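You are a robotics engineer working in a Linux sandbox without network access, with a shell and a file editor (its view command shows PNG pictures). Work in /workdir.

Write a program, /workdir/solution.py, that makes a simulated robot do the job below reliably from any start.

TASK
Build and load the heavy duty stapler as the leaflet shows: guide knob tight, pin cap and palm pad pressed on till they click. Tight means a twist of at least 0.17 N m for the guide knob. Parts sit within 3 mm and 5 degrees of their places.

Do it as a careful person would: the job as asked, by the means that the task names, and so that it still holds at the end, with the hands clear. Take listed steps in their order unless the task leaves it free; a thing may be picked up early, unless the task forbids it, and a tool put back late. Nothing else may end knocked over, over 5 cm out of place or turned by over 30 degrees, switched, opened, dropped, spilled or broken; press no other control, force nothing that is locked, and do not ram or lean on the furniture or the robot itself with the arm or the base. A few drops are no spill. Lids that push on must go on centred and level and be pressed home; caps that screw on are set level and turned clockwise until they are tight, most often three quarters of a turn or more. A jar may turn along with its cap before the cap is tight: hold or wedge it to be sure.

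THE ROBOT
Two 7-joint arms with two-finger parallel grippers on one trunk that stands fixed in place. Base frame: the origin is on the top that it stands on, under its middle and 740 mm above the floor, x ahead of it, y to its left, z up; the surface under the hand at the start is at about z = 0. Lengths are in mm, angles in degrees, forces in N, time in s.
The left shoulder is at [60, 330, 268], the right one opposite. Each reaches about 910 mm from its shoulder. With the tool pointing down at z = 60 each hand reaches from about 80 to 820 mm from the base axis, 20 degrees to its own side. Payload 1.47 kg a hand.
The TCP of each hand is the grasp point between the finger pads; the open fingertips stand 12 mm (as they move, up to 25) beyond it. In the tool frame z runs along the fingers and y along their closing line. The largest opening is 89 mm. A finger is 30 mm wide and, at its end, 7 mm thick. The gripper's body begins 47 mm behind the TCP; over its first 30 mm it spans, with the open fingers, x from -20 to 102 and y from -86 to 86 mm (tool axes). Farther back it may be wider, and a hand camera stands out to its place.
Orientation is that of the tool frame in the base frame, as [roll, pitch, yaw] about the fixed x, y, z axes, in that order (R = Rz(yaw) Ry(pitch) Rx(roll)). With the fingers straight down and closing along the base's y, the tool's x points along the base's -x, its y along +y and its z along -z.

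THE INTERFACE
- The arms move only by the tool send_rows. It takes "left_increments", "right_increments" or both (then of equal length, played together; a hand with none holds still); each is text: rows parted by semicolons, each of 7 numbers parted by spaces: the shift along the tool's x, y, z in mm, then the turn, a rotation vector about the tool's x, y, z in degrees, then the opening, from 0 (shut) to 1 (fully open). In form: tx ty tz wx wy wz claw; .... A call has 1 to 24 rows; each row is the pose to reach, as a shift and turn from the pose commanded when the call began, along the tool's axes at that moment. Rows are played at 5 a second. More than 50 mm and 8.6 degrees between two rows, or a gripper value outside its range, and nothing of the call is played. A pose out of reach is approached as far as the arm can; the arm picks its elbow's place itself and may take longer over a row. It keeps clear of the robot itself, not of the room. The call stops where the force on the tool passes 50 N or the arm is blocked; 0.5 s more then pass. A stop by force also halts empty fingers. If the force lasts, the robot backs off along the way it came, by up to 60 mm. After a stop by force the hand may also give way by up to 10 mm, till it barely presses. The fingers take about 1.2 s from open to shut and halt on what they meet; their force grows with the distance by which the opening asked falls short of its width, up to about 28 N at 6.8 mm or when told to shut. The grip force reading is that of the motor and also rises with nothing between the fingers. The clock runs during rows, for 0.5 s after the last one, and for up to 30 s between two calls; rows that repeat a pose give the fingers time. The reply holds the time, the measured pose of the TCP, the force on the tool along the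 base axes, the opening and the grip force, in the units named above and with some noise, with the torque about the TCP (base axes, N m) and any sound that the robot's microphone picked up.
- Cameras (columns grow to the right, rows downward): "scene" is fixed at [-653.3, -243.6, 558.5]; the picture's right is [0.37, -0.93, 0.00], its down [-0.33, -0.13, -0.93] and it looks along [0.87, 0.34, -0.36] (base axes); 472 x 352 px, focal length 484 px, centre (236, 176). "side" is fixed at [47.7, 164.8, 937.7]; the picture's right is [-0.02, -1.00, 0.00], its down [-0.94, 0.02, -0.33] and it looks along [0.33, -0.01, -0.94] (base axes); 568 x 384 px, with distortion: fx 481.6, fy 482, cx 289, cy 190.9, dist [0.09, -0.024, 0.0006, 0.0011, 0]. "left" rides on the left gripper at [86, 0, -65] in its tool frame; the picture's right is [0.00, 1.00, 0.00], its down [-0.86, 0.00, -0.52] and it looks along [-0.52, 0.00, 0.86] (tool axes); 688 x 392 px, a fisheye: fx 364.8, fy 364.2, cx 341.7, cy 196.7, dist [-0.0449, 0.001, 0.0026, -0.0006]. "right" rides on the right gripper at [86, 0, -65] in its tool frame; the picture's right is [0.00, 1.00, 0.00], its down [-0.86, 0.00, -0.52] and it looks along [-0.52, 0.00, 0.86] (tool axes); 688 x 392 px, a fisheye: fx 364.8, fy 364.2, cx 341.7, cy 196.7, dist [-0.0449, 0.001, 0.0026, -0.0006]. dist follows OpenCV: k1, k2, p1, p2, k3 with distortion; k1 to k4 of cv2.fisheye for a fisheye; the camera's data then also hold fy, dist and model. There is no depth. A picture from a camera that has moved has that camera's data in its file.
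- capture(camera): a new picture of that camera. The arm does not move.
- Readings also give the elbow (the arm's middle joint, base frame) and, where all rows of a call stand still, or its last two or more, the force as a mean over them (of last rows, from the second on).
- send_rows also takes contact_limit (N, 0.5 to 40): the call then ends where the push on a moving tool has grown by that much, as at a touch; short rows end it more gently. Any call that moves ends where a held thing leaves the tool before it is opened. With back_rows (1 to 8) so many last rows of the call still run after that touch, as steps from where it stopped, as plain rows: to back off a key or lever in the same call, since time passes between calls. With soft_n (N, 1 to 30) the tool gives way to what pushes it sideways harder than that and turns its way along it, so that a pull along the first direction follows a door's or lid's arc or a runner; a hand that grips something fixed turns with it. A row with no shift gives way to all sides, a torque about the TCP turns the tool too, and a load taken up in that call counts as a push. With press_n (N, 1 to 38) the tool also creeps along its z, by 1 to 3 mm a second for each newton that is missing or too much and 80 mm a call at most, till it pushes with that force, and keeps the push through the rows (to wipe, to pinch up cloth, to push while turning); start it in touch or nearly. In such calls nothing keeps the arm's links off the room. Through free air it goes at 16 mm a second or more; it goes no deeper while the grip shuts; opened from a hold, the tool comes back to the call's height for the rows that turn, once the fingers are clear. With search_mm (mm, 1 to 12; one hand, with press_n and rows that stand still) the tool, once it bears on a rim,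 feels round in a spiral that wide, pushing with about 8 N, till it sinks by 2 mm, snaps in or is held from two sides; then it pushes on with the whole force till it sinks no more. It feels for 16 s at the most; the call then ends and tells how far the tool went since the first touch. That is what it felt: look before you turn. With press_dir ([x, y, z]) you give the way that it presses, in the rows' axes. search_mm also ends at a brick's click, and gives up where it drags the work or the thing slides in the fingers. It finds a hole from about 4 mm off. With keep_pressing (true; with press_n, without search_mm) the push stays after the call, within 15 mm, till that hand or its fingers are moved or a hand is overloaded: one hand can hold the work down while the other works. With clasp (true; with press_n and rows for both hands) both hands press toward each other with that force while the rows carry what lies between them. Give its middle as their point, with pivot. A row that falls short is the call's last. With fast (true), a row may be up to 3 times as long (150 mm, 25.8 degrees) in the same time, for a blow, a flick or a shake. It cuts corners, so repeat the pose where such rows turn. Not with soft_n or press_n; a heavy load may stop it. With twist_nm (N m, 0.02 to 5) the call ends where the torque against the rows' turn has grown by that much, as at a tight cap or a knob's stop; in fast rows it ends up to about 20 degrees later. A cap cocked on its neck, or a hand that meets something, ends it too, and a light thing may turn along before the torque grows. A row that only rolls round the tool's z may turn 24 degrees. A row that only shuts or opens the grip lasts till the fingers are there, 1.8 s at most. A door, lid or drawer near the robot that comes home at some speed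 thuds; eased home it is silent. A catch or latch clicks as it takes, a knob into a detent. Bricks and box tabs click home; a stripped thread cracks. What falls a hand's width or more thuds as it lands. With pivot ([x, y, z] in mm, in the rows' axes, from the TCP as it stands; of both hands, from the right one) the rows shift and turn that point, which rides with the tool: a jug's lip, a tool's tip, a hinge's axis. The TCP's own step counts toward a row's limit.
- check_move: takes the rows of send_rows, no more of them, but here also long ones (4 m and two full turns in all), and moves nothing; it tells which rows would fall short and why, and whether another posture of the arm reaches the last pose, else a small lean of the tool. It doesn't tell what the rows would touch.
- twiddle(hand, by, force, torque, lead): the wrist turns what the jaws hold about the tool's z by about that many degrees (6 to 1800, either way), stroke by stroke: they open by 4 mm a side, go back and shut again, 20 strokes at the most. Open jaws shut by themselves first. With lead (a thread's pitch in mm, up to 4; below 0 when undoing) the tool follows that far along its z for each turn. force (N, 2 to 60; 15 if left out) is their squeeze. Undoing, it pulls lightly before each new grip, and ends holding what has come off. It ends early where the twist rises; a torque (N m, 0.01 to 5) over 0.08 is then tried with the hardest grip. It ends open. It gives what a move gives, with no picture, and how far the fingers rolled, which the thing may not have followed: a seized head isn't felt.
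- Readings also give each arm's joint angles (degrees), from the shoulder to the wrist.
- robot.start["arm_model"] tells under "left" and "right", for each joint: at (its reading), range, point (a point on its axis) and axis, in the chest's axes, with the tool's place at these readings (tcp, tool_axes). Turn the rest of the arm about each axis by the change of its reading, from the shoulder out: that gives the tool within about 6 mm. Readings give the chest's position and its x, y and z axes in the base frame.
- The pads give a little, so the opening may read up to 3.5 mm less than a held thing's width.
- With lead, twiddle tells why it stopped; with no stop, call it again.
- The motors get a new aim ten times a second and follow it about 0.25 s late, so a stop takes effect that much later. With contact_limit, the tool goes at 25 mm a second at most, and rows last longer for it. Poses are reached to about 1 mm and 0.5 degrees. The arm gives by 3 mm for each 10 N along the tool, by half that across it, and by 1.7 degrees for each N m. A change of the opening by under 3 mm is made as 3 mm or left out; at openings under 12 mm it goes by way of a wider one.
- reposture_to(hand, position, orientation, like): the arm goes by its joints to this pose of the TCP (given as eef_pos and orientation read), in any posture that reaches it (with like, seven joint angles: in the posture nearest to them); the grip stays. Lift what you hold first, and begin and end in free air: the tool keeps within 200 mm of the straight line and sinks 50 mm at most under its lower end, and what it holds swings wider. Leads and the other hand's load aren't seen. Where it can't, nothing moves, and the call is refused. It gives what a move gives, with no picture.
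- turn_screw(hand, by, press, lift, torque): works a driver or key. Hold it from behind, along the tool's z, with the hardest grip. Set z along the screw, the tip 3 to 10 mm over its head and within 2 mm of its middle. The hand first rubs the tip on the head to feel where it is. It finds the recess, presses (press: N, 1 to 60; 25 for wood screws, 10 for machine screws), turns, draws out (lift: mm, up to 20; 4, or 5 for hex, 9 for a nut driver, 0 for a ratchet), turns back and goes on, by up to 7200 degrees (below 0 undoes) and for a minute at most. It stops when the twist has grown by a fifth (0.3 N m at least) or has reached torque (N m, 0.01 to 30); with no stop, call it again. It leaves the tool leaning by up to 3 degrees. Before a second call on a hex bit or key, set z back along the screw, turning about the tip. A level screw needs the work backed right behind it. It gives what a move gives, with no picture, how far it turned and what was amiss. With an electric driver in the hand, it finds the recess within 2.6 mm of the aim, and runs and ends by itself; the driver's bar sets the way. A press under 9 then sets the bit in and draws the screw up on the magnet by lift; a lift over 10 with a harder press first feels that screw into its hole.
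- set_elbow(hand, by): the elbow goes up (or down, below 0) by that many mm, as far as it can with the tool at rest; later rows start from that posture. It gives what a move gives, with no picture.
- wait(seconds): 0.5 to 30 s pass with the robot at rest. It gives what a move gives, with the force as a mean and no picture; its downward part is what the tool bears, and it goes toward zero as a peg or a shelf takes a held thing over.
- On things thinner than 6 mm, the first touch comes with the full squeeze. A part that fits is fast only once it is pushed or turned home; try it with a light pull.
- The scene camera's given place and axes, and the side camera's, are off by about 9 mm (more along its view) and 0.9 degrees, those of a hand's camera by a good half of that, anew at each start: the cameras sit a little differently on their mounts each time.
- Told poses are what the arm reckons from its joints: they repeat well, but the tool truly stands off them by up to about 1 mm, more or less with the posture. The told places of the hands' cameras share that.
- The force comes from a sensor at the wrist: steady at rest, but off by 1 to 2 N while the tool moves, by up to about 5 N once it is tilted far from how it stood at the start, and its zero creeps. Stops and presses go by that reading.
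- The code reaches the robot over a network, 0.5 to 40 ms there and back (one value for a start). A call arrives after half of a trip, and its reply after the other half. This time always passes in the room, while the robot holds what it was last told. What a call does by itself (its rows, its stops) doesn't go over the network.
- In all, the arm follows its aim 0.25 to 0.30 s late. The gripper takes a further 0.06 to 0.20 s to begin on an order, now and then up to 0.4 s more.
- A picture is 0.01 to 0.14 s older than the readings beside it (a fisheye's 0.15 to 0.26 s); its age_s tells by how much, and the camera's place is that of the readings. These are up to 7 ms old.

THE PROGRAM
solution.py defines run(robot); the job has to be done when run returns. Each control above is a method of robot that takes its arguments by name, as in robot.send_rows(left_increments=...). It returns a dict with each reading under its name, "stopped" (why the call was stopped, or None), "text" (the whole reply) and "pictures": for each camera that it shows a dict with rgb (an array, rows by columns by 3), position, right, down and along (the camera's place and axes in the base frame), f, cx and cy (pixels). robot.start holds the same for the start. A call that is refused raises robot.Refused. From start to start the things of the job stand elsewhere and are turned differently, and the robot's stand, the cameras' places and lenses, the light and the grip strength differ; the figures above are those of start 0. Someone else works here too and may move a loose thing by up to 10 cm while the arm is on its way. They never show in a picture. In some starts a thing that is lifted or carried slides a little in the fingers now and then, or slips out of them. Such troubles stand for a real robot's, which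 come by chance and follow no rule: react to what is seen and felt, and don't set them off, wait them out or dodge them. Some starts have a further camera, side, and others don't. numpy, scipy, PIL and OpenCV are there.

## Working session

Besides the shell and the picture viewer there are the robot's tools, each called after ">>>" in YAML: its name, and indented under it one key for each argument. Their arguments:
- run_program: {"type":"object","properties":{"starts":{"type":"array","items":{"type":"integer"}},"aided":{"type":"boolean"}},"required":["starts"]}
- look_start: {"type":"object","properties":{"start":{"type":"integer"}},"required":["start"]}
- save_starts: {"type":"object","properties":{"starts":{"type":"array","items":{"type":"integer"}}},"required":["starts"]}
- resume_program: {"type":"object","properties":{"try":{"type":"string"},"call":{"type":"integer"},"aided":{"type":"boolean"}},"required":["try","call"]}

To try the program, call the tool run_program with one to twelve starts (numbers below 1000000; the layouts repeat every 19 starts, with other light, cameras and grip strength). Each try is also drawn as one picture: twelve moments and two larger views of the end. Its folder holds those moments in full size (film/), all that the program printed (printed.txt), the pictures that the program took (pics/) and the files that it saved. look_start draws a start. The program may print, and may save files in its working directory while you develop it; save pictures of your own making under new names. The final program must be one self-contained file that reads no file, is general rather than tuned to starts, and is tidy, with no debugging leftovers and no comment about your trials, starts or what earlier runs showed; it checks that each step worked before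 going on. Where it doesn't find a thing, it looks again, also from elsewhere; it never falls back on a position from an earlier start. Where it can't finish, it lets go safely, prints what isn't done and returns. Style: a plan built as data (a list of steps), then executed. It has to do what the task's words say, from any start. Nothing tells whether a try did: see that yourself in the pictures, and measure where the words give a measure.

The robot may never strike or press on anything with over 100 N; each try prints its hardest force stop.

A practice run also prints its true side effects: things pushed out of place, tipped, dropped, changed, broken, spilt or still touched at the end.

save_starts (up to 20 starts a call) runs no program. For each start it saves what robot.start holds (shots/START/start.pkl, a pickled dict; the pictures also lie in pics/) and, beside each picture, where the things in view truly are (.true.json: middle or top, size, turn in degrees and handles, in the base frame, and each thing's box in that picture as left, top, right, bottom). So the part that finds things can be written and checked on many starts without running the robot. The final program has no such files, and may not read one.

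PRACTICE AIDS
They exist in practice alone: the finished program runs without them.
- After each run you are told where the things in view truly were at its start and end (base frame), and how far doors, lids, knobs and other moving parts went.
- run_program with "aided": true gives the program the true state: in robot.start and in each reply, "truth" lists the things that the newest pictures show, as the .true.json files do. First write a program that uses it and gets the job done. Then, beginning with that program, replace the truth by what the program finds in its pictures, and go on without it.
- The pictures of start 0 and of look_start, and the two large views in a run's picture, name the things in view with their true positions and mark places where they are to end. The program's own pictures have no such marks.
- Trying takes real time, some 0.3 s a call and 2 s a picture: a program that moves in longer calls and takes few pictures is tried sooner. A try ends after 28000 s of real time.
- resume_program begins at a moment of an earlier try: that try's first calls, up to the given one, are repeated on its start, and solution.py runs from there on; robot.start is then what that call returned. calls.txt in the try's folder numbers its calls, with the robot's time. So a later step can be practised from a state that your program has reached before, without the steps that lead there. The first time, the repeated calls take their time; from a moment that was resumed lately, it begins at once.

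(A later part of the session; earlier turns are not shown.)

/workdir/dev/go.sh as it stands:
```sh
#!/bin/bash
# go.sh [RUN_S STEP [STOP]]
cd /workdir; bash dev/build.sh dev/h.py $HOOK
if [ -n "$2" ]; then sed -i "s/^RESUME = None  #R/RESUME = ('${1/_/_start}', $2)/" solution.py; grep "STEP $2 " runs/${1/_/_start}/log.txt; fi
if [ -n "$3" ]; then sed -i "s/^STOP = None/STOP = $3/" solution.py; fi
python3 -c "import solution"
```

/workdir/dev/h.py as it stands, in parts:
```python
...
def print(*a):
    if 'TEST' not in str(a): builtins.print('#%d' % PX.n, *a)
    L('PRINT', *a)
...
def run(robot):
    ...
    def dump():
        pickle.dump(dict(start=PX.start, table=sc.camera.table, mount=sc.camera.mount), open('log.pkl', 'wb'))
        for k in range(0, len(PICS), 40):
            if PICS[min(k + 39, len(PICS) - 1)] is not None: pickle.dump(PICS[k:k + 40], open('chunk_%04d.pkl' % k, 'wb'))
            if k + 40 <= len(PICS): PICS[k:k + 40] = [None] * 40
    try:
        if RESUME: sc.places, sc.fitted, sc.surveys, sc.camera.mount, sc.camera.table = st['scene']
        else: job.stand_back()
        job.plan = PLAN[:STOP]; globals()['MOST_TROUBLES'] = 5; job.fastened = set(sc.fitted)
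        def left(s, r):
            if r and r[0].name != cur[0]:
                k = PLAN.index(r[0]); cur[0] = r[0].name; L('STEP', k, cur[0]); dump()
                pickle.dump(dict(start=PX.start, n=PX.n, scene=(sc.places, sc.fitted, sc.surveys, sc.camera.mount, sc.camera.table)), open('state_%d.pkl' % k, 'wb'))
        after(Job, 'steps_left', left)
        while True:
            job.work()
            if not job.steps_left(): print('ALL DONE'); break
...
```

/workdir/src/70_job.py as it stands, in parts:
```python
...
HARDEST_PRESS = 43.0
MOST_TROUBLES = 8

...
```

```bash
cd /workdir && cat src/30_hand.py src/60_scene.py
```

```text
# ---------------------------------------------------------------- arms and hands

OPEN = 89.0


class Trouble(Exception):
    """Something went otherwise than planned."""


class NoWay(Trouble):
    """A hand has no way to where it should go."""


def downward(facing, lean=0.0):
    """The tool pointing down with its camera on the side of that heading, then leaning so that the camera rises."""
    return turn((facing - 180) * Z) @ turn((180 + lean) * Y)


def raised(place, height):
    return shift(z=max(0.0, height - place[2, 3])) @ place


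class Arm:
    """The kinematics of one arm."""

    def __init__(self, start, name):
        model = start["arm_model"][name]
        chest = TO_BENCH @ pose(start["chest position"])
        self.zero, self.limits = np.array(model["at"]), np.transpose(model["range"])
        self.points, self.axes = apply(chest, model["point"]), unit(model["axis"]) @ chest[:3, :3].T
        self.tool = chest @ pose(model["tcp"], Rotation.from_matrix(np.transpose(model["tool_axes"])).as_matrix())

    def chain(self, joints):
        """The tool's pose at these joint angles, and a point and the axis of each joint."""
        turns = Rotation.from_rotvec(self.axes * (joints - self.zero)[:, None], degrees=True).as_matrix()
        links = np.array(list(itertools.accumulate((pose(p - r @ p, r) for p, r in zip(self.points, turns)), np.matmul)))
        return (links[-1] @ self.tool, dot(links[:, :3, :3], self.points[:, None]) + links[:, :3, 3],
                dot(links[:, :3, :3], self.axes[:, None]))

    def solve(self, goal, joints, upright=0.0):
        """Joint angles for a pose, from these on; `upright` draws the elbow up.  None if it is out of reach."""
        for k in range(60):
            tool, points, axes = self.chain(joints)
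            error = step_between(tool, goal) * np.repeat([0.2, 1], 3)
            pull = (np.clip(joints, self.limits[0] + 4, self.limits[1] - 4) - joints
                    - upright * joints[2] * np.eye(7)[2]) * (k < 45)
            jacobian = np.c_[0.2 * np.radians(np.cross(axes, tool[:3, 3] - points)), axes]
            step = pull + jacobian @ np.linalg.solve(jacobian.T @ jacobian + 1e-4 * np.eye(6), error - pull @ jacobian)
            if norm(error) < 0.02 and norm(step) < 0.2:
                return joints
            joints = np.clip(joints + step / max(1, np.abs(step).max() / 25), self.limits[0] + 2, self.limits[1] - 2)
        return None

    def posture(self, goal):
        """Joint angles for a pose with the elbow up and the wrist well within its range, or None."""
        swivel = heading(apply(BENCH, apply(goal, -250 * Z) - self.points[0])) * self.axes[0, 2]
        seed = np.array([swivel, 0, 0, 110, 0, 70, 0.0])
        tool, _, axes = self.chain(seed)
        roll = ((heading(goal[:3, 1]) - heading(tool[:3, 1])) * axes[6, 2] + 180) % 360 - 180
        for seed[6] in (roll, -roll)[:1 + (abs(roll) > 120)]:
            joints = self.solve(goal, seed.copy(), upright=0.3)
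            if joints is not None and abs(joints[6]) < 155 and abs(joints[2]) < 45 and joints[5] > 5:
                return joints
        return None

    def is_clear(self, joints, bodies):
        """Whether forearm and wrist are off these bodies; the robot keeps clear of itself."""
        points, bodies = self.chain(joints)[1], [body for body in bodies if body[0] is not ROOM]
        gaps = clearance(np.vstack([np.linspace(points[3], points[5], 6), points[6]]), bodies, 85)
        return gaps[:-1].min() >= 85 and gaps[-1] >= 65

    def reaches(self, goal, bodies):
        joints = self.posture(goal)
        return joints is not None and self.is_clear(joints, bodies)


class Hand:
    """One hand.  Both hands share the robot's latest readings."""

    def __init__(self, robot, name, readings):
        self.robot, self.name, self.readings = robot, name, readings
        self.arm = Arm(readings, name)
        self.opening, self.tare = OPEN, np.zeros(6)
        self.held_width = None

    @property
    def pose(self):
        axes = Rotation.from_euler("xyz", self.readings[self.name + "_orientation"], degrees=True).as_matrix()
        return TO_BENCH @ pose(self.readings[self.name + "_eef_pos"], axes)

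    @property
    def joints(self):
        return np.array(self.readings[self.name + "_joint angles"], float)

    @property
    def width(self):
        return self.readings[self.name + "_gripper_width"]

    @property
    def wrench(self):
        """Force and torque on the tool since it was last weighed."""
        force = self.readings.get(self.name + "_mean force", self.readings[self.name + "_ft_force"])
        return apply(TO_BENCH, [force, self.readings[self.name + "_torque"]]).ravel() - self.tare

    @property
    def heard_click(self):
        return any(word in str(self.readings.get("heard")) for word in ("snap", "click"))

    def call(self, control, **arguments):
        try:
            reply = getattr(self.robot, control)(**arguments)
        except self.robot.Refused as refusal:
            raise NoWay(f"{control} was refused: {refusal}") from None
        self.readings.update(reply)
        if self.held_width and self.width < self.held_width - 4:
            self.held_width = None
            raise Trouble("it slipped out of the fingers")
        if reply["stopped"] and not {"contact_limit", "twist_nm"} & set(arguments):
            raise Trouble(reply["stopped"])

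    def rows(self, steps, origin):
        """The argument of send_rows for these steps, which are along the bench's axes."""
        rows = (np.r_[step[:3] @ origin[:3, :3], step[3:] @ origin[:3, :3], self.opening / OPEN] for step in steps)
        return {self.name + "_increments": ";".join(" ".join(f"{v:.3f}" for v in row) for row in rows)}

    def send(self, **arguments):
        """Play rows; tells whether they ran to their end rather than to a touch or twist that was asked for."""
        self.call("send_rows", **arguments)
        return not self.readings["stopped"]

    def nudge(self, *steps, **limits):
        return self.send(**self.rows(steps, self.pose), **limits)

    def move(self, *goals, pace=20, **limits):
        """Go through these poses in straight lines, by `pace` mm a row at the most."""
        path = [self.pose]
        for goal in goals:
            start, step = path[-1], step_between(path[-1], goal)
            count = int(max(norm(step[:3]) / pace, norm(step[3:]) / 8)) + 1
            path += [nudged(start, step * (k + 1) / count) for k in range(count)]
        path += path[-1:] * 2
        return all(self.send(**self.rows([step_between(path[k], p) for p in path[k + 1:k + 25]], path[k]), **limits)
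                   for k in range(0, len(path) - 1, 24))

    def grip(self, opening):
        self.opening, self.held_width = min(opening, OPEN), None
        self.nudge(np.zeros(6))

    def weigh(self):
        self.call("wait", seconds=0.6)
        self.tare = self.tare + self.wrench

    def reposture(self, goal, joints):
        goal = BENCH @ goal
        self.call("reposture_to", hand=self.name, position=goal[:3, 3].tolist(), like=joints.tolist(),
                  orientation=Rotation.from_matrix(goal[:3, :3]).as_euler("xyz", degrees=True).tolist())

    def travel(self, goal, bodies, load=None):
        """Go to a pose in free air, no higher over the bodies than needed.  load: points of a held thing."""
        width = round(self.width)
        points = np.vstack([hand_skin(width, width)[::2]] + ([] if load is None else [load]))
        for height in range(0, 420, 20):
            start, end = raised(self.pose, height), raised(goal, height)
            if 0 < height < min(start[2, 3], end[2, 3]):
                continue
            first, last = self.arm.solve(start, self.joints), self.arm.posture(end)
            if first is None or last is None:
                continue
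            sweep = np.abs(last - first).max()
            by_joints = load is None and sweep > 25
            sag = 50 if by_joints else 15 if sweep > 12 else 0
            postures = np.linspace(first, last, int(sweep / 3) + 2)
            path = [self.arm.chain(joints)[0] for joints in postures]
            if (clearance(np.vstack([apply(p, points) for p in path]) - sag * Z, bodies, 8).min() < 8
                    or not all(self.arm.is_clear(joints, bodies) for joints in postures[2:-2])):
                continue
            if by_joints:
                if start[2, 3] > self.pose[2, 3]:
                    self.move(start, pace=30)
                self.reposture(end, last)
                self.call("wait", seconds=0.5)
                return self.move(goal) if end[2, 3] > goal[2, 3] else None
            return self.move(start, *path[1:-1], end, goal, pace=25)
        raise NoWay("there is no free way for the hand")


def press(pushes, most, done=lambda: False):
    """Let each hand push along its direction, ever harder up to `most`, till done; it gives way sideways.

    With `most` at zero the hands ease off instead.  Tells whether it was done.
    """
    held = {hand: hand.pose for hand in pushes}
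    lead, patience = next(iter(pushes)), 3 if most else 1
    for _ in range(60):
        loads = [-hand.wrench[:3] @ way for hand, way in pushes.items()]
        wanted = max(min(min(loads) + 5, most), min(loads) - 10)
        misses = {hand: hand.wrench[:3] + wanted * way for hand, way in pushes.items()}
        patience -= wanted == most and max(map(norm, misses.values())) < 2.5
        if patience <= 0:
            break
        rows = {}
        for hand, miss in misses.items():
            rows |= hand.rows([np.r_[0.28 * miss, 0.6 * turn_of(held[hand] @ inv(hand.pose))]] * 3, hand.pose)
        lead.send(**rows)
        if done():
            return True
    return False


# ---------------------------------------------------------------- what stands where

# Places of the camera from which it takes in the whole bench, each with the tool's facing and lean.
SURVEY = [((-620, 60, 330), 180, 20), ((-560, 230, 330), 180, 25), ((-420, 130, 330), 180, 15),
          ((-200, 130, 330), 180, 28), ((-340, 230, 330), 90, 12), ((-540, 200, 330), 90, 15),
          ((-440, 40, 330), 15, 15), ((-250, 130, 330), 0, 10)]
# Places of the camera as seen from a thing that it looks at, each with the tool's lean.
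CLOSE_UPS = [((80, 60, 140), 0), ((15, 0, 160), 15), ((80, -60, 140), 0), ((125, 0, 115), -20)]
FIXTURES = {"robot": ROOM, "base": BASE, "leaflet": LEAFLET, "walls": WALLS,
            "small board": SMALL_BOARD, "long board": LONG_BOARD}
# Spots of the base, each with the facing for close views of it.
ALL_SIDES = [((0, 70, 45), 180), ((0, -70, 45), 180), ((0, -70, 45), 0), ((0, 70, 45), 0)]
SURE, GOOD, LIKELY, FAINT = 0.65, 0.55, 0.4, 0.15


class Scene:
    """The poses of all things, kept up to date through one hand's camera."""

    def __init__(self, hand, parts):
        self.hand, self.shapes = hand, FIXTURES | parts
        self.camera = Camera(hand.readings["pictures"][hand.name], hand.pose)
        self.places, self.fitted, self.surveys = {"robot": TO_BENCH}, [], 0
        self.ruled_out = {}

    def bodies(self, *but):
        return [(self.shapes[name], place) for name, place in self.places.items() if name not in but]

    def search(self, name, views, more=()):
        return Search(self.shapes[name], views, [*self.bodies(name), *more], tumbles=name not in FIXTURES)

    def picture(self):
        hand = self.hand
        hand.call("wait", seconds=0.5)
        return View(self.camera, hand.robot.capture(camera=hand.name)["pictures"][hand.name]["rgb"], hand.pose, hand.width)

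    def look(self, eye, facing, lean):
        """A view from there, or None if the hand cannot get there."""
        hand, tool = self.hand, pose(eye) @ downward(facing, lean) @ pose(-self.camera.mount[:3, 3])
        if clearance(apply(tool, hand_skin(0, OPEN)), self.bodies()).min() < 20 or not hand.arm.reaches(tool, self.bodies()):
            return None
        try:
            hand.travel(tool, self.bodies())
        except NoWay:
            return None
        if hand.opening < OPEN:
            hand.grip(OPEN)
        return self.picture()

    def close_views(self, point, facing=180):
        """Three views of a point from near by and from different sides, with about that facing."""
        views = []
        for scale, aside in sorted(grid([1, 1.2, 1.45, 1.8], [0, -30, -60, -90, -135, -180, 30, 90]),
                                   key=lambda c: c[0] + abs(c[1]) / 300):
            for eye, lean in CLOSE_UPS:
                eye = scale * apply(turn((facing + aside) * Z), eye)
                if all(angle(eye, view.eye - point) > 24 for view in views):
                    views += filter(None, [self.look(point + eye, facing + aside, lean)])
                if len(views) == 3:
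                    return views
        raise Trouble("the camera cannot get near")

    def move_base(self, place):
        change = place @ inv(self.places.setdefault("base", place))
        for name in ["base", *self.fitted]:
            self.places[name] = change @ self.places[name]

    def inspect(self, spots):
        """Close views of these spots of the base, which is measured in them; if it has been moved, it is sought."""
        for _ in range(3):
            base = self.places["base"]
            views = [view for spot, facing in spots for view in self.close_views(apply(base, spot), facing)]
            search = self.search("base", views)
            _, base = max((search.judge(base @ shift(y=y), LEVEL) for y in range(-24, 25, 8)), key=mark_of)
            if all(agreement(BASE, base, search.views[k:k + 3]) > 0.5 for k in range(0, len(views), 3)):
                self.move_base(search.judge(base, LEVEL)[1])
                return views
            self.survey()
        raise Trouble("the base is not to be seen")

    def set_up(self, views, low, high):
        """Learn the table's colour and the camera's mount, and find the things that stay where they are."""
        table = grid(np.arange(-750, -100, 10), np.arange(-130, 0, 10), [0])
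        sights = [(view, *view.among(self.bodies()).sees(table)) for view in views]
        self.camera.table = np.median(np.vstack([tones_of(view.rgb)[rows[seen], columns[seen], :2]
                                                 for view, seen, columns, rows in sights]), axis=0)
        fit_fingers(self.camera, views)
        mount = self.camera.mount
        for _, guess in self.search("base", views).scan(low, high, 6, 8):
            base = fit_mount(self.camera, views, guess, np.geomspace(8, 1.2, 14))
            if self.search("base", views).judge(base, LEVEL)[0] > SURE:
                break
            self.camera.mount = mount
        else:
            raise Trouble("the base is not to be seen")
        self.move_base(base)
        self.places["leaflet"] = find_leaflet(views, self.bodies(), base)
        self.places["walls"] = find_corner(views, self.bodies())

    def calibrate(self, views):
        """Refine the camera's mount on close views of the base."""
        views = views + self.inspect([((0, 60, 40), 0), ((0, -40, 20), 90), ((0, -40, 20), 180)])
        self.move_base(fit_mount(self.camera, views, self.places["base"], np.geomspace(4, 1.2, 8)))

    def survey(self):
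        """Look over the whole bench, each time from other places, and find whatever is not where it was."""
        aside = apply(turn(130 * self.surveys * Z), (-50, 0, 25)) * min(self.surveys, 1)
        margin = 60 * min(self.surveys, 2)
        low, high = (-800 - margin, -170, 2), (-20, 400 + margin, 45)
        self.surveys += 1
        views = [view for eye, facing, lean in SURVEY if (view := self.look(eye + aside, facing, lean))]
        first = "base" not in self.places
        if first:
            self.set_up(views, low, high)
        else:
            search = Search(BASE, views, self.bodies("base", *self.fitted), tumbles=False)
            self.move_base(max(search.judge(self.places["base"], LEVEL), *search.scan(low, high, 6, 4), key=mark_of)[1])
        for name in ("small board", "long board"):
            search = self.search(name, views)
            sightings = search.scan(low, high, 6, 4) + ([] if first else [search.judge(self.places[name], LEVEL)])
            board = max(sightings, key=mark_of)[1]
            self.places[name] = pose(board[:3, 3] * (1, 1, 0)) @ turn(((heading(board[:, 0]) + 90) % 180 - 90) * Z)
        loose = [name for name in self.shapes if name not in FIXTURES and name not in self.fitted]
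        for name in loose:
            if name in self.places and self.search(name, views).judge(self.places[name], FREE / 50)[0] < SURE:
                del self.places[name]
        for long in (True, False):
            self.find([name for name in loose if name not in self.places and self.shapes[name].long == long],
                      views, low, np.add(high, 40 * long * Z))
        if first:
            self.calibrate(views)

    def seek(self, name, views, *where, **how):
        """The best sighting of a part, but for the spots that closer looks have ruled out."""
        search = self.search(name, views)
        for mark, place in search.scan(*where, **how):
            if all(norm(place[:3, 3] - spot) > 20 for spot in self.ruled_out.get(name, [])):
                return search.polish((mark, place))
        return -1, place

    def find(self, names, views, low, high):
        """Find these parts; where two claim one spot, the better mark wins and the other is sought again."""
        found = {name: self.seek(name, views, low, high, 4, 5) for name in names}
        while found:
            name = max(found, key=lambda name: found[name][0])
            mark, place = found.pop(name)
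            if mark > LIKELY:
                self.places[name] = place
                for other, (mark, there) in found.items():
                    if mark < SURE or self.shapes[name].distance(apply(inv(place) @ there, self.shapes[other].skin)).min() < 0:
                        found[other] = self.seek(other, views, low, high, 4, 5)

    def examine(self, name, views):
        """The mark and pose of a part, from close views of where it should be."""
        search, place = self.search(name, views), self.places[name]
        reach = np.array([1, 1, 0]) * self.shapes[name].radius + (20, 20, 30)
        sightings = [search.judge(place, leeway) for leeway in (LEVEL, FREE)]
        sightings += search.scan(np.maximum(place[:3, 3] - reach, (-1e4, -1e4, 1)), place[:3, 3] + reach,
                                 max(2, reach[0] / 40), 1, by_edges=True)
        return search.polish(max(sightings, key=mark_of))

    def comb(self, name):
        """Search the stapler itself for a part that may have fallen on it."""
        views = self.inspect([(np.add(spot, 50 * self.shapes[name].long * Z), facing) for spot, facing in ALL_SIDES])
        corners = apply(self.places["base"], grid([-60, 60], [-160, 150], [2, 100]))
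        self.places[name] = self.seek(name, views, corners.min(0), corners.max(0), 3, 5, by_edges=True)[1]

    def locate(self, name):
        """Find out just where a part is.  A doubtful sighting counts once other places were searched in vain."""
        sightings = []
        for look_about, needed in ((lambda: None, GOOD), (self.survey, 0.5), (lambda: self.comb(name), 0.45),
                                   (self.survey, LIKELY), (self.survey, LIKELY)):
            self.ruled_out = {name: [place[:3, 3] for _, place in sightings]}
            look_about()
            if name in self.places:
                views = [view for spot in self.shapes[name].spots
                         for view in self.close_views(apply(self.places[name], spot))]
                sightings.append(self.examine(name, views))
                del self.places[name]
            if sightings and max(sightings, key=mark_of)[0] > needed:
                self.places[name] = max(sightings, key=mark_of)[1]
                return
        raise Trouble("it is not to be seen")
```

```bash
cd /workdir && du -sh runs/032_start1167/* | sort -h | tail -5
for d in runs/032_start* runs/034* runs/036* runs/038* runs/039* runs/037* runs/035* runs/033*; do case $d in *032_start1167) ;; *) rm -rf $d/chunk_* $d/state_* $d/pics;; esac; done
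rm -rf runs/02[1-9]*/pics runs/02[1-9]*/film runs/02[1-9]*/*.pkl
for d in runs/031_*; do case $d in *start17) ;; *) rm -rf $d/chunk_* $d/state_* $d/pics $d/film;; esac; done
du -sh runs; sed -i 's/^MOST_TROUBLES = 8/MOST_TROUBLES = 12/' src/70_job.py; sed -i "s/globals()\['MOST_TROUBLES'\] = 5/globals()['MOST_TROUBLES'] = 7/" dev/h.py; dev/go.sh; cp -r src dev/src_040; python3 -c "
for L in (3,4,5,6,7,16,17,8,14):
    print(L,[s for s in range(2100,2500) if s%19==L][L%7])"
```

```text
14M	runs/032_start1167/chunk_0120.pkl
14M	runs/032_start1167/chunk_0160.pkl
14M	runs/032_start1167/chunk_0200.pkl
15M	runs/032_start1167/chunk_0240.pkl
96M	runs/032_start1167/pics
668M	runs
3 2169
4 2189
5 2209
6 2229
7 2116
16 2144
17 2164
8 2136
14 2104
```

>>> run_program:
  starts: [1229,2169,2189,2209,2229,2116,2144,2164,2136,2104,2111,2119]
  aided: true

```text
start 1229: the program ran to its end; ended at 2 s after 1 calls; force stops 0; side effects: none; picture: runs/040_start1229/film.png
truly, at the start (base frame, mm): stapler base middle [363.0, 147.0, 42.0], turned -133.0 degrees; anvil middle [511.0, 461.0, 5.0], turned -1.0 degrees; paper guide middle [606.0, 273.0, 13.0], turned 84.0 degrees; return spring middle [548.0, 187.0, 9.0], turned 45.0 degrees; staple magazine middle [243.0, 51.0, 30.0], turned -135.0 degrees; copper staple strip middle [486.0, 356.0, 18.0], turned -136.0 degrees; copper staple strip middle [515.0, 262.0, 18.0], turned -132.0 degrees; sprung pusher middle [445.0, 283.0, 19.0], turned -135.0 degrees; stapler lever middle [196.0, 9.0, 48.0], turned -135.0 degrees; hinge pin middle [383.0, 333.0, 24.0], turned -45.0 degrees; guide knob middle [467.0, 180.0, 20.0], turned -135.0 degrees; pin cap middle [424.0, 222.0, 16.0], turned -135.0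 degrees; palm pad middle [386.0, 263.0, 16.0], turned -135.0 degrees; stapler leaflet middle [556.0, -25.0, 133.0], turned -135.0 degrees; long parts board middle [223.0, 32.0, 13.0], turned -135.0 degrees; small parts board middle [460.0, 297.0, 13.0], turned -135.0 degrees
truly, at the end (base frame, mm): stapler base middle [363.0, 147.0, 42.0], turned -133.0 degrees; anvil middle [511.0, 461.0, 5.0], turned -1.0 degrees; paper guide middle [606.0, 273.0, 13.0], turned 84.0 degrees; return spring middle [548.0, 187.0, 9.0], turned 45.0 degrees; staple magazine middle [243.0, 51.0, 30.0], turned -135.0 degrees; copper staple strip middle [486.0, 356.0, 18.0], turned -136.0 degrees; copper staple strip middle [515.0, 262.0, 18.0], turned -132.0 degrees; sprung pusher middle [445.0, 283.0, 19.0], turned -135.0 degrees; stapler lever middle [196.0, 9.0, 48.0], turned -135.0 degrees; hinge pin middle [383.0, 333.0, 24.0], turned -45.0 degrees; guide knob middle [467.0, 180.0, 20.0], turned -135.0 degrees; pin cap middle [424.0, 222.0, 16.0], turned -135.0 degrees; palm pad middle [386.0, 263.0, 16.0], turned -135.0 degrees; small parts board middle [460.0, 297.0, 13.0], turned -135.0 degrees
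#1 Traceback (most recent call last):
  File "solution.py", line 1914, in run
    job.work()
    ~~~~~~~~^^
  File "solution.py", line 1774, in work
    action(self, step)
    ~~~~~~^^^^^^^^^^^^
  File "solution.py", line 1451, in square_base
    base = scene.places["base"]
           ~~~~~~~~~~~~^^^^^^^^
KeyError: 'base'

#1 t2 pics 0 real 1 cpu 1

start 2169: the program ran to its end; ended at 2 s after 1 calls; force stops 0; side effects: none; picture: runs/040_start2169/film.png
truly, at the start (base frame, mm): stapler base middle [354.0, 145.0, 42.0], turned -136.0 degrees; anvil middle [423.0, 489.0, 5.0], turned -147.0 degrees; paper guide middle [586.0, 300.0, 20.0], turned -55.0 degrees; return spring middle [504.0, 217.0, 26.0], turned -135.0 degrees; staple magazine middle [243.0, 51.0, 30.0], turned -135.0 degrees; copper staple strip middle [520.0, 380.0, 18.0], turned 123.0 degrees; copper staple strip middle [416.0, 197.0, 18.0], turned 104.0 degrees; sprung pusher middle [445.0, 283.0, 19.0], turned -135.0 degrees; stapler lever middle [196.0, 9.0, 48.0], turned -135.0 degrees; hinge pin middle [383.0, 333.0, 24.0], turned -45.0 degrees; guide knob middle [467.0, 180.0, 20.0], turned -135.0 degrees; pin cap middle [460.0, 367.0, 16.0], turned -174.0 degrees; palm pad middle [386.0, 263.0, 16.0], turned -135.0 degrees; stapler leaflet middle [499.0, -90.0, 133.0], turned -137.0 degrees; long parts board middle [223.0, 32.0, 13.0], turned -135.0 degrees; small parts board middle [460.0, 297.0, 13.0], turned -135.0 degrees
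truly, at the end (base frame, mm): stapler base middle [354.0, 145.0, 42.0], turned -136.0 degrees; anvil middle [423.0, 489.0, 5.0], turned -147.0 degrees; paper guide middle [586.0, 300.0, 20.0], turned -55.0 degrees; return spring middle [504.0, 217.0, 26.0], turned -135.0 degrees; staple magazine middle [243.0, 51.0, 30.0], turned -135.0 degrees; copper staple strip middle [520.0, 380.0, 18.0], turned 123.0 degrees; copper staple strip middle [416.0, 197.0, 18.0], turned 104.0 degrees; sprung pusher middle [445.0, 283.0, 19.0], turned -135.0 degrees; stapler lever middle [196.0, 9.0, 48.0], turned -135.0 degrees; hinge pin middle [383.0, 333.0, 24.0], turned -45.0 degrees; guide knob middle [467.0, 180.0, 20.0], turned -135.0 degrees; pin cap middle [460.0, 367.0, 16.0], turned -174.0 degrees; palm pad middle [386.0, 263.0, 16.0], turned -135.0 degrees; small parts board middle [460.0, 297.0, 13.0], turned -135.0 degrees
#1 Traceback (most recent call last):
  File "solution.py", line 1914, in run
    job.work()
    ~~~~~~~~^^
  File "solution.py", line 1774, in work
    action(self, step)
    ~~~~~~^^^^^^^^^^^^
  File "solution.py", line 1451, in square_base
    base = scene.places["base"]
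           ~~~~~~~~~~~~^^^^^^^^
KeyError: 'base'

#1 t2 pics 0 real 1 cpu 1

start 2189: the program ran to its end; ended at 2 s after 1 calls; force stops 0; side effects: none; picture: runs/040_start2189/film.png
truly, at the start (base frame, mm): stapler base middle [347.0, 152.0, 42.0], turned -128.0 degrees; anvil middle [423.0, 493.0, 5.0], turned -99.0 degrees; paper guide middle [596.0, 303.0, 19.0], turned 73.0 degrees; return spring middle [504.0, 217.0, 26.0], turned -135.0 degrees; staple magazine middle [243.0, 51.0, 30.0], turned -135.0 degrees; copper staple strip middle [471.0, 386.0, 18.0], turned 165.0 degrees; copper staple strip middle [462.0, 317.0, 18.0], turned 37.0 degrees; sprung pusher middle [520.0, 342.0, 19.0], turned 60.0 degrees; stapler lever middle [196.0, 9.0, 48.0], turned -135.0 degrees; hinge pin middle [383.0, 333.0, 24.0], turned -45.0 degrees; guide knob middle [496.0, 161.0, 12.0], turned -34.0 degrees; pin cap middle [517.0, 270.0, 16.0], turned 168.0 degrees; palm pad middle [402.0, 264.0, 16.0], turned 44.0 degrees; stapler leaflet middle [518.0, -64.0, 133.0], turned -135.0 degrees; long parts board middle [223.0, 32.0, 13.0], turned -135.0 degrees; small parts board middle [460.0, 297.0, 13.0], turned -135.0 degrees
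truly, at the end (base frame, mm): stapler base middle [347.0, 152.0, 42.0], turned -128.0 degrees; anvil middle [423.0, 493.0, 5.0], turned -99.0 degrees; paper guide middle [596.0, 303.0, 19.0], turned 73.0 degrees; return spring middle [504.0, 217.0, 26.0], turned -135.0 degrees; staple magazine middle [243.0, 51.0, 30.0], turned -135.0 degrees; copper staple strip middle [471.0, 386.0, 18.0], turned 165.0 degrees; copper staple strip middle [462.0, 317.0, 18.0], turned 37.0 degrees; sprung pusher middle [520.0, 342.0, 19.0], turned 60.0 degrees; stapler lever middle [196.0, 9.0, 48.0], turned -135.0 degrees; hinge pin middle [383.0, 333.0, 24.0], turned -45.0 degrees; guide knob middle [496.0, 161.0, 12.0], turned -34.0 degrees; pin cap middle [517.0, 270.0, 16.0], turned 168.0 degrees; palm pad middle [402.0, 264.0, 16.0], turned 44.0 degrees; small parts board middle [460.0, 297.0, 13.0], turned -135.0 degrees
#1 Traceback (most recent call last):
  File "solution.py", line 1914, in run
    job.work()
    ~~~~~~~~^^
  File "solution.py", line 1774, in work
    action(self, step)
    ~~~~~~^^^^^^^^^^^^
  File "solution.py", line 1451, in square_base
    base = scene.places["base"]
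           ~~~~~~~~~~~~^^^^^^^^
KeyError: 'base'

#1 t2 pics 0 real 1 cpu 1

start 2209: the program ran to its end; ended at 2 s after 1 calls; force stops 0; side effects: none; picture: runs/040_start2209/film.png
truly, at the start (base frame, mm): stapler base middle [349.0, 133.0, 42.0], turned -140.0 degrees; anvil middle [457.0, 515.0, 5.0], turned -110.0 degrees; paper guide middle [557.0, 270.0, 23.0], turned -135.0 degrees; return spring middle [530.0, 318.0, 26.0], turned -67.0 degrees; staple magazine middle [243.0, 51.0, 30.0], turned -135.0 degrees; copper staple strip middle [503.0, 383.0, 18.0], turned 124.0 degrees; copper staple strip middle [482.0, 320.0, 18.0], turned -135.0 degrees; sprung pusher middle [445.0, 283.0, 19.0], turned -135.0 degrees; stapler lever middle [196.0, 9.0, 48.0], turned -135.0 degrees; hinge pin middle [383.0, 333.0, 24.0], turned -45.0 degrees; guide knob middle [467.0, 180.0, 20.0], turned -135.0 degrees; pin cap middle [424.0, 222.0, 16.0], turned -135.0 degrees; palm pad middle [377.0, 243.0, 16.0], turned 109.0 degrees; stapler leaflet middle [507.0, -84.0, 133.0], turned -132.0 degrees; long parts board middle [223.0, 32.0, 13.0], turned -135.0 degrees; small parts board middle [460.0, 297.0, 13.0], turned -135.0 degrees
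truly, at the end (base frame, mm): stapler base middle [349.0, 133.0, 42.0], turned -140.0 degrees; anvil middle [457.0, 515.0, 5.0], turned -110.0 degrees; paper guide middle [557.0, 270.0, 23.0], turned -135.0 degrees; return spring middle [530.0, 318.0, 26.0], turned -67.0 degrees; staple magazine middle [243.0, 51.0, 30.0], turned -135.0 degrees; copper staple strip middle [503.0, 383.0, 18.0], turned 124.0 degrees; copper staple strip middle [482.0, 320.0, 18.0], turned -135.0 degrees; sprung pusher middle [445.0, 283.0, 19.0], turned -135.0 degrees; stapler lever middle [196.0, 9.0, 48.0], turned -135.0 degrees; hinge pin middle [383.0, 333.0, 24.0], turned -45.0 degrees; guide knob middle [467.0, 180.0, 20.0], turned -135.0 degrees; pin cap middle [424.0, 222.0, 16.0], turned -135.0 degrees; palm pad middle [377.0, 243.0, 16.0], turned 109.0 degrees; small parts board middle [460.0, 297.0, 13.0], turned -135.0 degrees
#1 Traceback (most recent call last):
  File "solution.py", line 1914, in run
    job.work()
    ~~~~~~~~^^
  File "solution.py", line 1774, in work
    action(self, step)
    ~~~~~~^^^^^^^^^^^^
  File "solution.py", line 1451, in square_base
    base = scene.places["base"]
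           ~~~~~~~~~~~~^^^^^^^^
KeyError: 'base'

#1 t2 pics 0 real 2 cpu 1

start 2229: the program ran to its end; ended at 2 s after 1 calls; force stops 0; side effects: none; picture: runs/040_start2229/film.png
truly, at the start (base frame, mm): stapler base middle [341.0, 141.0, 42.0], turned -132.0 degrees; anvil middle [528.0, 453.0, 5.0], turned -57.0 degrees; paper guide middle [533.0, 238.0, 19.0], turned -54.0 degrees; return spring middle [454.0, 337.0, 26.0], turned 13.0 degrees; staple magazine middle [243.0, 51.0, 30.0], turned -135.0 degrees; copper staple strip middle [497.0, 371.0, 18.0], turned 47.0 degrees; copper staple strip middle [486.0, 308.0, 18.0], turned -14.0 degrees; sprung pusher middle [445.0, 283.0, 19.0], turned -135.0 degrees; stapler lever middle [196.0, 9.0, 48.0], turned -135.0 degrees; hinge pin middle [383.0, 333.0, 24.0], turned -45.0 degrees; guide knob middle [461.0, 148.0, 20.0], turned 160.0 degrees; pin cap middle [448.0, 233.0, 16.0], turned 102.0 degrees; palm pad middle [386.0, 263.0, 16.0], turned -135.0 degrees; stapler leaflet middle [535.0, -45.0, 133.0], turned -131.0 degrees; small parts board middle [460.0, 297.0, 13.0], turned -135.0 degrees; long parts board middle [223.0, 32.0, 13.0], turned -135.0 degrees
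truly, at the end (base frame, mm): stapler base middle [341.0, 141.0, 42.0], turned -132.0 degrees; anvil middle [528.0, 453.0, 5.0], turned -57.0 degrees; paper guide middle [533.0, 238.0, 19.0], turned -54.0 degrees; return spring middle [454.0, 337.0, 26.0], turned 13.0 degrees; staple magazine middle [243.0, 51.0, 30.0], turned -135.0 degrees; copper staple strip middle [497.0, 371.0, 18.0], turned 47.0 degrees; copper staple strip middle [486.0, 308.0, 18.0], turned -14.0 degrees; sprung pusher middle [445.0, 283.0, 19.0], turned -135.0 degrees; stapler lever middle [196.0, 9.0, 48.0], turned -135.0 degrees; hinge pin middle [383.0, 333.0, 24.0], turned -45.0 degrees; guide knob middle [461.0, 148.0, 20.0], turned 160.0 degrees; pin cap middle [448.0, 233.0, 16.0], turned 102.0 degrees; palm pad middle [386.0, 263.0, 16.0], turned -135.0 degrees; small parts board middle [460.0, 297.0, 13.0], turned -135.0 degrees
#1 Traceback (most recent call last):
  File "solution.py", line 1914, in run
    job.work()
    ~~~~~~~~^^
  File "solution.py", line 1774, in work
    action(self, step)
    ~~~~~~^^^^^^^^^^^^
  File "solution.py", line 1451, in square_base
    base = scene.places["base"]
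           ~~~~~~~~~~~~^^^^^^^^
KeyError: 'base'

#1 t2 pics 0 real 2 cpu 1

start 2116: the program ran to its end; ended at 2 s after 1 calls; force stops 0; side effects: none; picture: runs/040_start2116/film.png
truly, at the start (base frame, mm): stapler base middle [339.0, 119.0, 42.0], turned -137.0 degrees; anvil middle [464.0, 462.0, 10.0], turned -167.0 degrees; paper guide middle [537.0, 253.0, 23.0], turned 147.0 degrees; return spring middle [355.0, 229.0, 18.0], turned 127.0 degrees; staple magazine middle [243.0, 51.0, 30.0], turned -135.0 degrees; copper staple strip middle [600.0, 293.0, 18.0], turned -169.0 degrees; copper staple strip middle [463.0, 339.0, 18.0], turned -60.0 degrees; sprung pusher middle [545.0, 371.0, 16.0], turned -19.0 degrees; stapler lever middle [196.0, 9.0, 48.0], turned -135.0 degrees; hinge pin middle [383.0, 333.0, 24.0], turned -45.0 degrees; guide knob middle [417.0, 178.0, 12.0], turned -140.0 degrees; pin cap middle [485.0, 228.0, 16.0], turned -20.0 degrees; palm pad middle [414.0, 293.0, 16.0], turned 81.0 degrees; stapler leaflet middle [551.0, -35.0, 133.0], turned -133.0 degrees; small parts board middle [460.0, 297.0, 13.0], turned -135.0 degrees; long parts board middle [223.0, 32.0, 13.0], turned -135.0 degrees
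truly, at the end (base frame, mm): stapler base middle [339.0, 119.0, 42.0], turned -137.0 degrees; anvil middle [464.0, 462.0, 10.0], turned -167.0 degrees; paper guide middle [537.0, 253.0, 23.0], turned 147.0 degrees; return spring middle [355.0, 229.0, 18.0], turned 127.0 degrees; staple magazine middle [243.0, 51.0, 30.0], turned -135.0 degrees; copper staple strip middle [600.0, 293.0, 18.0], turned -169.0 degrees; copper staple strip middle [463.0, 339.0, 18.0], turned -60.0 degrees; sprung pusher middle [545.0, 371.0, 16.0], turned -19.0 degrees; stapler lever middle [196.0, 9.0, 48.0], turned -135.0 degrees; hinge pin middle [383.0, 333.0, 24.0], turned -45.0 degrees; guide knob middle [417.0, 178.0, 12.0], turned -140.0 degrees; pin cap middle [485.0, 228.0, 16.0], turned -20.0 degrees; palm pad middle [414.0, 293.0, 16.0], turned 81.0 degrees; small parts board middle [460.0, 297.0, 13.0], turned -135.0 degrees
#1 Traceback (most recent call last):
  File "solution.py", line 1914, in run
    job.work()
    ~~~~~~~~^^
  File "solution.py", line 1774, in work
    action(self, step)
    ~~~~~~^^^^^^^^^^^^
  File "solution.py", line 1451, in square_base
    base = scene.places["base"]
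           ~~~~~~~~~~~~^^^^^^^^
KeyError: 'base'

#1 t2 pics 0 real 2 cpu 1

start 2144: the program ran to its end; ended at 2 s after 1 calls; force stops 0; side effects: none; picture: runs/040_start2144/film.png
truly, at the start (base frame, mm): stapler base middle [336.0, 128.0, 42.0], turned -132.0 degrees; anvil middle [458.0, 500.0, 5.0], turned -26.0 degrees; paper guide middle [550.0, 257.0, 23.0], turned -131.0 degrees; return spring middle [437.0, 319.0, 26.0], turned 57.0 degrees; staple magazine middle [243.0, 51.0, 30.0], turned -135.0 degrees; copper staple strip middle [466.0, 275.0, 18.0], turned 155.0 degrees; copper staple strip middle [526.0, 292.0, 18.0], turned -37.0 degrees; sprung pusher middle [469.0, 376.0, 19.0], turned 149.0 degrees; stapler lever middle [196.0, 9.0, 48.0], turned -135.0 degrees; hinge pin middle [372.0, 306.0, 24.0], turned -41.0 degrees; guide knob middle [467.0, 160.0, 20.0], turned -131.0 degrees; pin cap middle [422.0, 199.0, 16.0], turned -131.0 degrees; palm pad middle [380.0, 237.0, 16.0], turned -131.0 degrees; stapler leaflet middle [542.0, -44.0, 133.0], turned -135.0 degrees; long parts board middle [223.0, 32.0, 13.0], turned -135.0 degrees; small parts board middle [451.0, 276.0, 13.0], turned -131.0 degrees
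truly, at the end (base frame, mm): stapler base middle [336.0, 128.0, 42.0], turned -132.0 degrees; anvil middle [458.0, 500.0, 5.0], turned -26.0 degrees; paper guide middle [550.0, 257.0, 23.0], turned -131.0 degrees; return spring middle [437.0, 319.0, 26.0], turned 57.0 degrees; staple magazine middle [243.0, 51.0, 30.0], turned -135.0 degrees; copper staple strip middle [466.0, 275.0, 18.0], turned 155.0 degrees; copper staple strip middle [526.0, 292.0, 18.0], turned -37.0 degrees; sprung pusher middle [469.0, 376.0, 19.0], turned 149.0 degrees; stapler lever middle [196.0, 9.0, 48.0], turned -135.0 degrees; hinge pin middle [372.0, 306.0, 24.0], turned -41.0 degrees; guide knob middle [467.0, 160.0, 20.0], turned -131.0 degrees; pin cap middle [422.0, 199.0, 16.0], turned -131.0 degrees; palm pad middle [380.0, 237.0, 16.0], turned -131.0 degrees; small parts board middle [451.0, 276.0, 13.0], turned -131.0 degrees
#1 Traceback (most recent call last):
  File "solution.py", line 1914, in run
    job.work()
    ~~~~~~~~^^
  File "solution.py", line 1774, in work
    action(self, step)
    ~~~~~~^^^^^^^^^^^^
  File "solution.py", line 1451, in square_base
    base = scene.places["base"]
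           ~~~~~~~~~~~~^^^^^^^^
KeyError: 'base'

#1 t2 pics 0 real 1 cpu 1

start 2164: the program ran to its end; ended at 2 s after 1 calls; force stops 0; side effects: none; picture: runs/040_start2164/film.png
truly, at the start (base frame, mm): stapler base middle [361.0, 145.0, 42.0], turned -134.0 degrees; anvil middle [453.0, 503.0, 5.0], turned 94.0 degrees; paper guide middle [577.0, 299.0, 22.0], turned -98.0 degrees; return spring middle [530.0, 337.0, 26.0], turned 142.0 degrees; staple magazine middle [243.0, 51.0, 30.0], turned -135.0 degrees; copper staple strip middle [483.0, 394.0, 18.0], turned -13.0 degrees; copper staple strip middle [482.0, 320.0, 18.0], turned -135.0 degrees; sprung pusher middle [445.0, 283.0, 19.0], turned -135.0 degrees; stapler lever middle [196.0, 9.0, 48.0], turned -135.0 degrees; hinge pin middle [383.0, 333.0, 24.0], turned -45.0 degrees; guide knob middle [419.0, 203.0, 20.0], turned -83.0 degrees; pin cap middle [520.0, 181.0, 12.0], turned 58.0 degrees; palm pad middle [386.0, 263.0, 16.0], turned -135.0 degrees; stapler leaflet middle [521.0, -73.0, 133.0], turned -133.0 degrees; long parts board middle [223.0, 32.0, 13.0], turned -135.0 degrees; small parts board middle [460.0, 297.0, 13.0], turned -135.0 degrees
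truly, at the end (base frame, mm): stapler base middle [361.0, 145.0, 42.0], turned -134.0 degrees; anvil middle [453.0, 503.0, 5.0], turned 94.0 degrees; paper guide middle [577.0, 299.0, 22.0], turned -98.0 degrees; return spring middle [530.0, 337.0, 26.0], turned 142.0 degrees; staple magazine middle [243.0, 51.0, 30.0], turned -135.0 degrees; copper staple strip middle [483.0, 394.0, 18.0], turned -13.0 degrees; copper staple strip middle [482.0, 320.0, 18.0], turned -135.0 degrees; sprung pusher middle [445.0, 283.0, 19.0], turned -135.0 degrees; stapler lever middle [196.0, 9.0, 48.0], turned -135.0 degrees; hinge pin middle [383.0, 333.0, 24.0], turned -45.0 degrees; guide knob middle [419.0, 203.0, 20.0], turned -83.0 degrees; pin cap middle [520.0, 181.0, 12.0], turned 58.0 degrees; palm pad middle [386.0, 263.0, 16.0], turned -135.0 degrees; small parts board middle [460.0, 297.0, 13.0], turned -135.0 degrees
#1 Traceback (most recent call last):
  File "solution.py", line 1914, in run
    job.work()
    ~~~~~~~~^^
  File "solution.py", line 1774, in work
    action(self, step)
    ~~~~~~^^^^^^^^^^^^
  File "solution.py", line 1451, in square_base
    base = scene.places["base"]
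           ~~~~~~~~~~~~^^^^^^^^
KeyError: 'base'

#1 t2 pics 0 real 1 cpu 1

start 2136: the program ran to its end; ended at 2 s after 1 calls; force stops 0; side effects: none; picture: runs/040_start2136/film.png
truly, at the start (base frame, mm): stapler base middle [359.0, 142.0, 42.0], turned -138.0 degrees; anvil middle [377.0, 496.0, 5.0], turned 100.0 degrees; paper guide middle [548.0, 284.0, 23.0], turned 32.0 degrees; return spring middle [587.0, 212.0, 9.0], turned -136.0 degrees; staple magazine middle [243.0, 51.0, 30.0], turned -135.0 degrees; copper staple strip middle [451.0, 372.0, 18.0], turned -177.0 degrees; copper staple strip middle [482.0, 320.0, 18.0], turned -135.0 degrees; sprung pusher middle [445.0, 283.0, 19.0], turned -135.0 degrees; stapler lever middle [196.0, 9.0, 48.0], turned -135.0 degrees; hinge pin middle [383.0, 333.0, 24.0], turned -45.0 degrees; guide knob middle [496.0, 154.0, 11.0], turned 34.0 degrees; pin cap middle [424.0, 222.0, 16.0], turned -135.0 degrees; palm pad middle [529.0, 390.0, 13.0], turned 134.0 degrees; stapler leaflet middle [537.0, -61.0, 133.0], turned -133.0 degrees; small parts board middle [460.0, 297.0, 13.0], turned -135.0 degrees; long parts board middle [223.0, 32.0, 13.0], turned -135.0 degrees
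truly, at the end (base frame, mm): stapler base middle [359.0, 142.0, 42.0], turned -138.0 degrees; anvil middle [377.0, 496.0, 5.0], turned 100.0 degrees; paper guide middle [548.0, 284.0, 23.0], turned 32.0 degrees; return spring middle [587.0, 212.0, 9.0], turned -136.0 degrees; staple magazine middle [243.0, 51.0, 30.0], turned -135.0 degrees; copper staple strip middle [451.0, 372.0, 18.0], turned -177.0 degrees; copper staple strip middle [482.0, 320.0, 18.0], turned -135.0 degrees; sprung pusher middle [445.0, 283.0, 19.0], turned -135.0 degrees; stapler lever middle [196.0, 9.0, 48.0], turned -135.0 degrees; hinge pin middle [383.0, 333.0, 24.0], turned -45.0 degrees; guide knob middle [496.0, 154.0, 11.0], turned 34.0 degrees; pin cap middle [424.0, 222.0, 16.0], turned -135.0 degrees; palm pad middle [529.0, 390.0, 13.0], turned 134.0 degrees; small parts board middle [460.0, 297.0, 13.0], turned -135.0 degrees
#1 Traceback (most recent call last):
  File "solution.py", line 1914, in run
    job.work()
    ~~~~~~~~^^
  File "solution.py", line 1774, in work
    action(self, step)
    ~~~~~~^^^^^^^^^^^^
  File "solution.py", line 1451, in square_base
    base = scene.places["base"]
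           ~~~~~~~~~~~~^^^^^^^^
KeyError: 'base'

#1 t2 pics 0 real 2 cpu 1

start 2104: the program ran to its end; ended at 2 s after 1 calls; force stops 0; side effects: none; picture: runs/040_start2104/film.png
truly, at the start (base frame, mm): stapler base middle [340.0, 146.0, 42.0], turned -128.0 degrees; anvil middle [479.0, 414.0, 13.0], turned 152.0 degrees; paper guide middle [588.0, 293.0, 20.0], turned -96.0 degrees; return spring middle [534.0, 158.0, 9.0], turned 45.0 degrees; staple magazine middle [243.0, 51.0, 30.0], turned -135.0 degrees; copper staple strip middle [519.0, 372.0, 18.0], turned 119.0 degrees; copper staple strip middle [482.0, 320.0, 18.0], turned -135.0 degrees; sprung pusher middle [445.0, 283.0, 19.0], turned -135.0 degrees; stapler lever middle [196.0, 9.0, 48.0], turned -135.0 degrees; hinge pin middle [383.0, 333.0, 24.0], turned -45.0 degrees; guide knob middle [440.0, 152.0, 11.0], turned -78.0 degrees; pin cap middle [408.0, 213.0, 16.0], turned -1.0 degrees; palm pad middle [386.0, 263.0, 16.0], turned -135.0 degrees; stapler leaflet middle [591.0, -7.0, 133.0], turned -136.0 degrees; small parts board middle [460.0, 297.0, 13.0], turned -135.0 degrees; long parts board middle [223.0, 32.0, 13.0], turned -135.0 degrees
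truly, at the end (base frame, mm): stapler base middle [340.0, 146.0, 42.0], turned -128.0 degrees; anvil middle [479.0, 414.0, 13.0], turned 152.0 degrees; paper guide middle [588.0, 293.0, 20.0], turned -96.0 degrees; return spring middle [534.0, 158.0, 9.0], turned 45.0 degrees; staple magazine middle [243.0, 51.0, 30.0], turned -135.0 degrees; copper staple strip middle [519.0, 372.0, 18.0], turned 119.0 degrees; copper staple strip middle [482.0, 320.0, 18.0], turned -135.0 degrees; sprung pusher middle [445.0, 283.0, 19.0], turned -135.0 degrees; stapler lever middle [196.0, 9.0, 48.0], turned -135.0 degrees; hinge pin middle [383.0, 333.0, 24.0], turned -45.0 degrees; guide knob middle [440.0, 152.0, 11.0], turned -78.0 degrees; pin cap middle [408.0, 213.0, 16.0], turned -1.0 degrees; palm pad middle [386.0, 263.0, 16.0], turned -135.0 degrees; small parts board middle [460.0, 297.0, 13.0], turned -135.0 degrees
#1 Traceback (most recent call last):
  File "solution.py", line 1914, in run
    job.work()
    ~~~~~~~~^^
  File "solution.py", line 1774, in work
    action(self, step)
    ~~~~~~^^^^^^^^^^^^
  File "solution.py", line 1451, in square_base
    base = scene.places["base"]
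           ~~~~~~~~~~~~^^^^^^^^
KeyError: 'base'

#1 t2 pics 0 real 2 cpu 1

start 2111: the program ran to its end; ended at 2 s after 1 calls; force stops 0; side effects: none; picture: runs/040_start2111/film.png
truly, at the start (base frame, mm): stapler base middle [337.0, 124.0, 42.0], turned -130.0 degrees; anvil middle [424.0, 430.0, 12.0], turned 124.0 degrees; paper guide middle [626.0, 290.0, 14.0], turned 74.0 degrees; return spring middle [505.0, 181.0, 26.0], turned -168.0 degrees; staple magazine middle [243.0, 51.0, 30.0], turned -135.0 degrees; copper staple strip middle [556.0, 343.0, 18.0], turned -43.0 degrees; copper staple strip middle [482.0, 320.0, 18.0], turned -135.0 degrees; sprung pusher middle [445.0, 283.0, 19.0], turned -135.0 degrees; stapler lever middle [196.0, 9.0, 48.0], turned -135.0 degrees; hinge pin middle [383.0, 333.0, 24.0], turned -45.0 degrees; guide knob middle [437.0, 153.0, 11.0], turned 172.0 degrees; pin cap middle [418.0, 207.0, 16.0], turned 142.0 degrees; palm pad middle [386.0, 263.0, 16.0], turned -135.0 degrees; stapler leaflet middle [536.0, -58.0, 133.0], turned -135.0 degrees; small parts board middle [460.0, 297.0, 13.0], turned -135.0 degrees; long parts board middle [223.0, 32.0, 13.0], turned -135.0 degrees
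truly, at the end (base frame, mm): stapler base middle [337.0, 124.0, 42.0], turned -130.0 degrees; anvil middle [424.0, 430.0, 12.0], turned 124.0 degrees; paper guide middle [626.0, 290.0, 14.0], turned 74.0 degrees; return spring middle [505.0, 181.0, 26.0], turned -168.0 degrees; staple magazine middle [243.0, 51.0, 30.0], turned -135.0 degrees; copper staple strip middle [556.0, 343.0, 18.0], turned -43.0 degrees; copper staple strip middle [482.0, 320.0, 18.0], turned -135.0 degrees; sprung pusher middle [445.0, 283.0, 19.0], turned -135.0 degrees; stapler lever middle [196.0, 9.0, 48.0], turned -135.0 degrees; hinge pin middle [383.0, 333.0, 24.0], turned -45.0 degrees; guide knob middle [437.0, 153.0, 11.0], turned 172.0 degrees; pin cap middle [418.0, 207.0, 16.0], turned 142.0 degrees; palm pad middle [386.0, 263.0, 16.0], turned -135.0 degrees; small parts board middle [460.0, 297.0, 13.0], turned -135.0 degrees
#1 Traceback (most recent call last):
  File "solution.py", line 1914, in run
    job.work()
    ~~~~~~~~^^
  File "solution.py", line 1774, in work
    action(self, step)
    ~~~~~~^^^^^^^^^^^^
  File "solution.py", line 1451, in square_base
    base = scene.places["base"]
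           ~~~~~~~~~~~~^^^^^^^^
KeyError: 'base'

#1 t2 pics 0 real 2 cpu 1

start 2119: the program ran to its end; ended at 2 s after 1 calls; force stops 0; side effects: none; picture: runs/040_start2119/film.png
truly, at the start (base frame, mm): stapler base middle [337.0, 129.0, 42.0], turned -138.0 degrees; anvil middle [490.0, 473.0, 5.0], turned -68.0 degrees; paper guide middle [557.0, 270.0, 23.0], turned -135.0 degrees; return spring middle [504.0, 217.0, 26.0], turned -135.0 degrees; staple magazine middle [243.0, 51.0, 30.0], turned -135.0 degrees; copper staple strip middle [540.0, 340.0, 18.0], turned 129.0 degrees; copper staple strip middle [467.0, 368.0, 18.0], turned 101.0 degrees; sprung pusher middle [445.0, 283.0, 19.0], turned -135.0 degrees; stapler lever middle [196.0, 9.0, 48.0], turned -135.0 degrees; hinge pin middle [383.0, 333.0, 24.0], turned -45.0 degrees; guide knob middle [399.0, 146.0, 12.0], turned -53.0 degrees; pin cap middle [497.0, 295.0, 16.0], turned 71.0 degrees; palm pad middle [386.0, 263.0, 16.0], turned -135.0 degrees; stapler leaflet middle [504.0, -80.0, 133.0], turned -136.0 degrees; long parts board middle [223.0, 32.0, 13.0], turned -135.0 degrees; small parts board middle [460.0, 297.0, 13.0], turned -135.0 degrees
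truly, at the end (base frame, mm): stapler base middle [337.0, 129.0, 42.0], turned -138.0 degrees; anvil middle [490.0, 473.0, 5.0], turned -68.0 degrees; paper guide middle [557.0, 270.0, 23.0], turned -135.0 degrees; return spring middle [504.0, 217.0, 26.0], turned -135.0 degrees; staple magazine middle [243.0, 51.0, 30.0], turned -135.0 degrees; copper staple strip middle [540.0, 340.0, 18.0], turned 129.0 degrees; copper staple strip middle [467.0, 368.0, 18.0], turned 101.0 degrees; sprung pusher middle [445.0, 283.0, 19.0], turned -135.0 degrees; stapler lever middle [196.0, 9.0, 48.0], turned -135.0 degrees; hinge pin middle [383.0, 333.0, 24.0], turned -45.0 degrees; guide knob middle [399.0, 146.0, 12.0], turned -53.0 degrees; pin cap middle [497.0, 295.0, 16.0], turned 71.0 degrees; palm pad middle [386.0, 263.0, 16.0], turned -135.0 degrees; small parts board middle [460.0, 297.0, 13.0], turned -135.0 degrees
#1 Traceback (most recent call last):
  File "solution.py", line 1914, in run
    job.work()
    ~~~~~~~~^^
  File "solution.py", line 1774, in work
    action(self, step)
    ~~~~~~^^^^^^^^^^^^
  File "solution.py", line 1451, in square_base
    base = scene.places["base"]
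           ~~~~~~~~~~~~^^^^^^^^
KeyError: 'base'

#1 t2 pics 0 real 1 cpu 1
```

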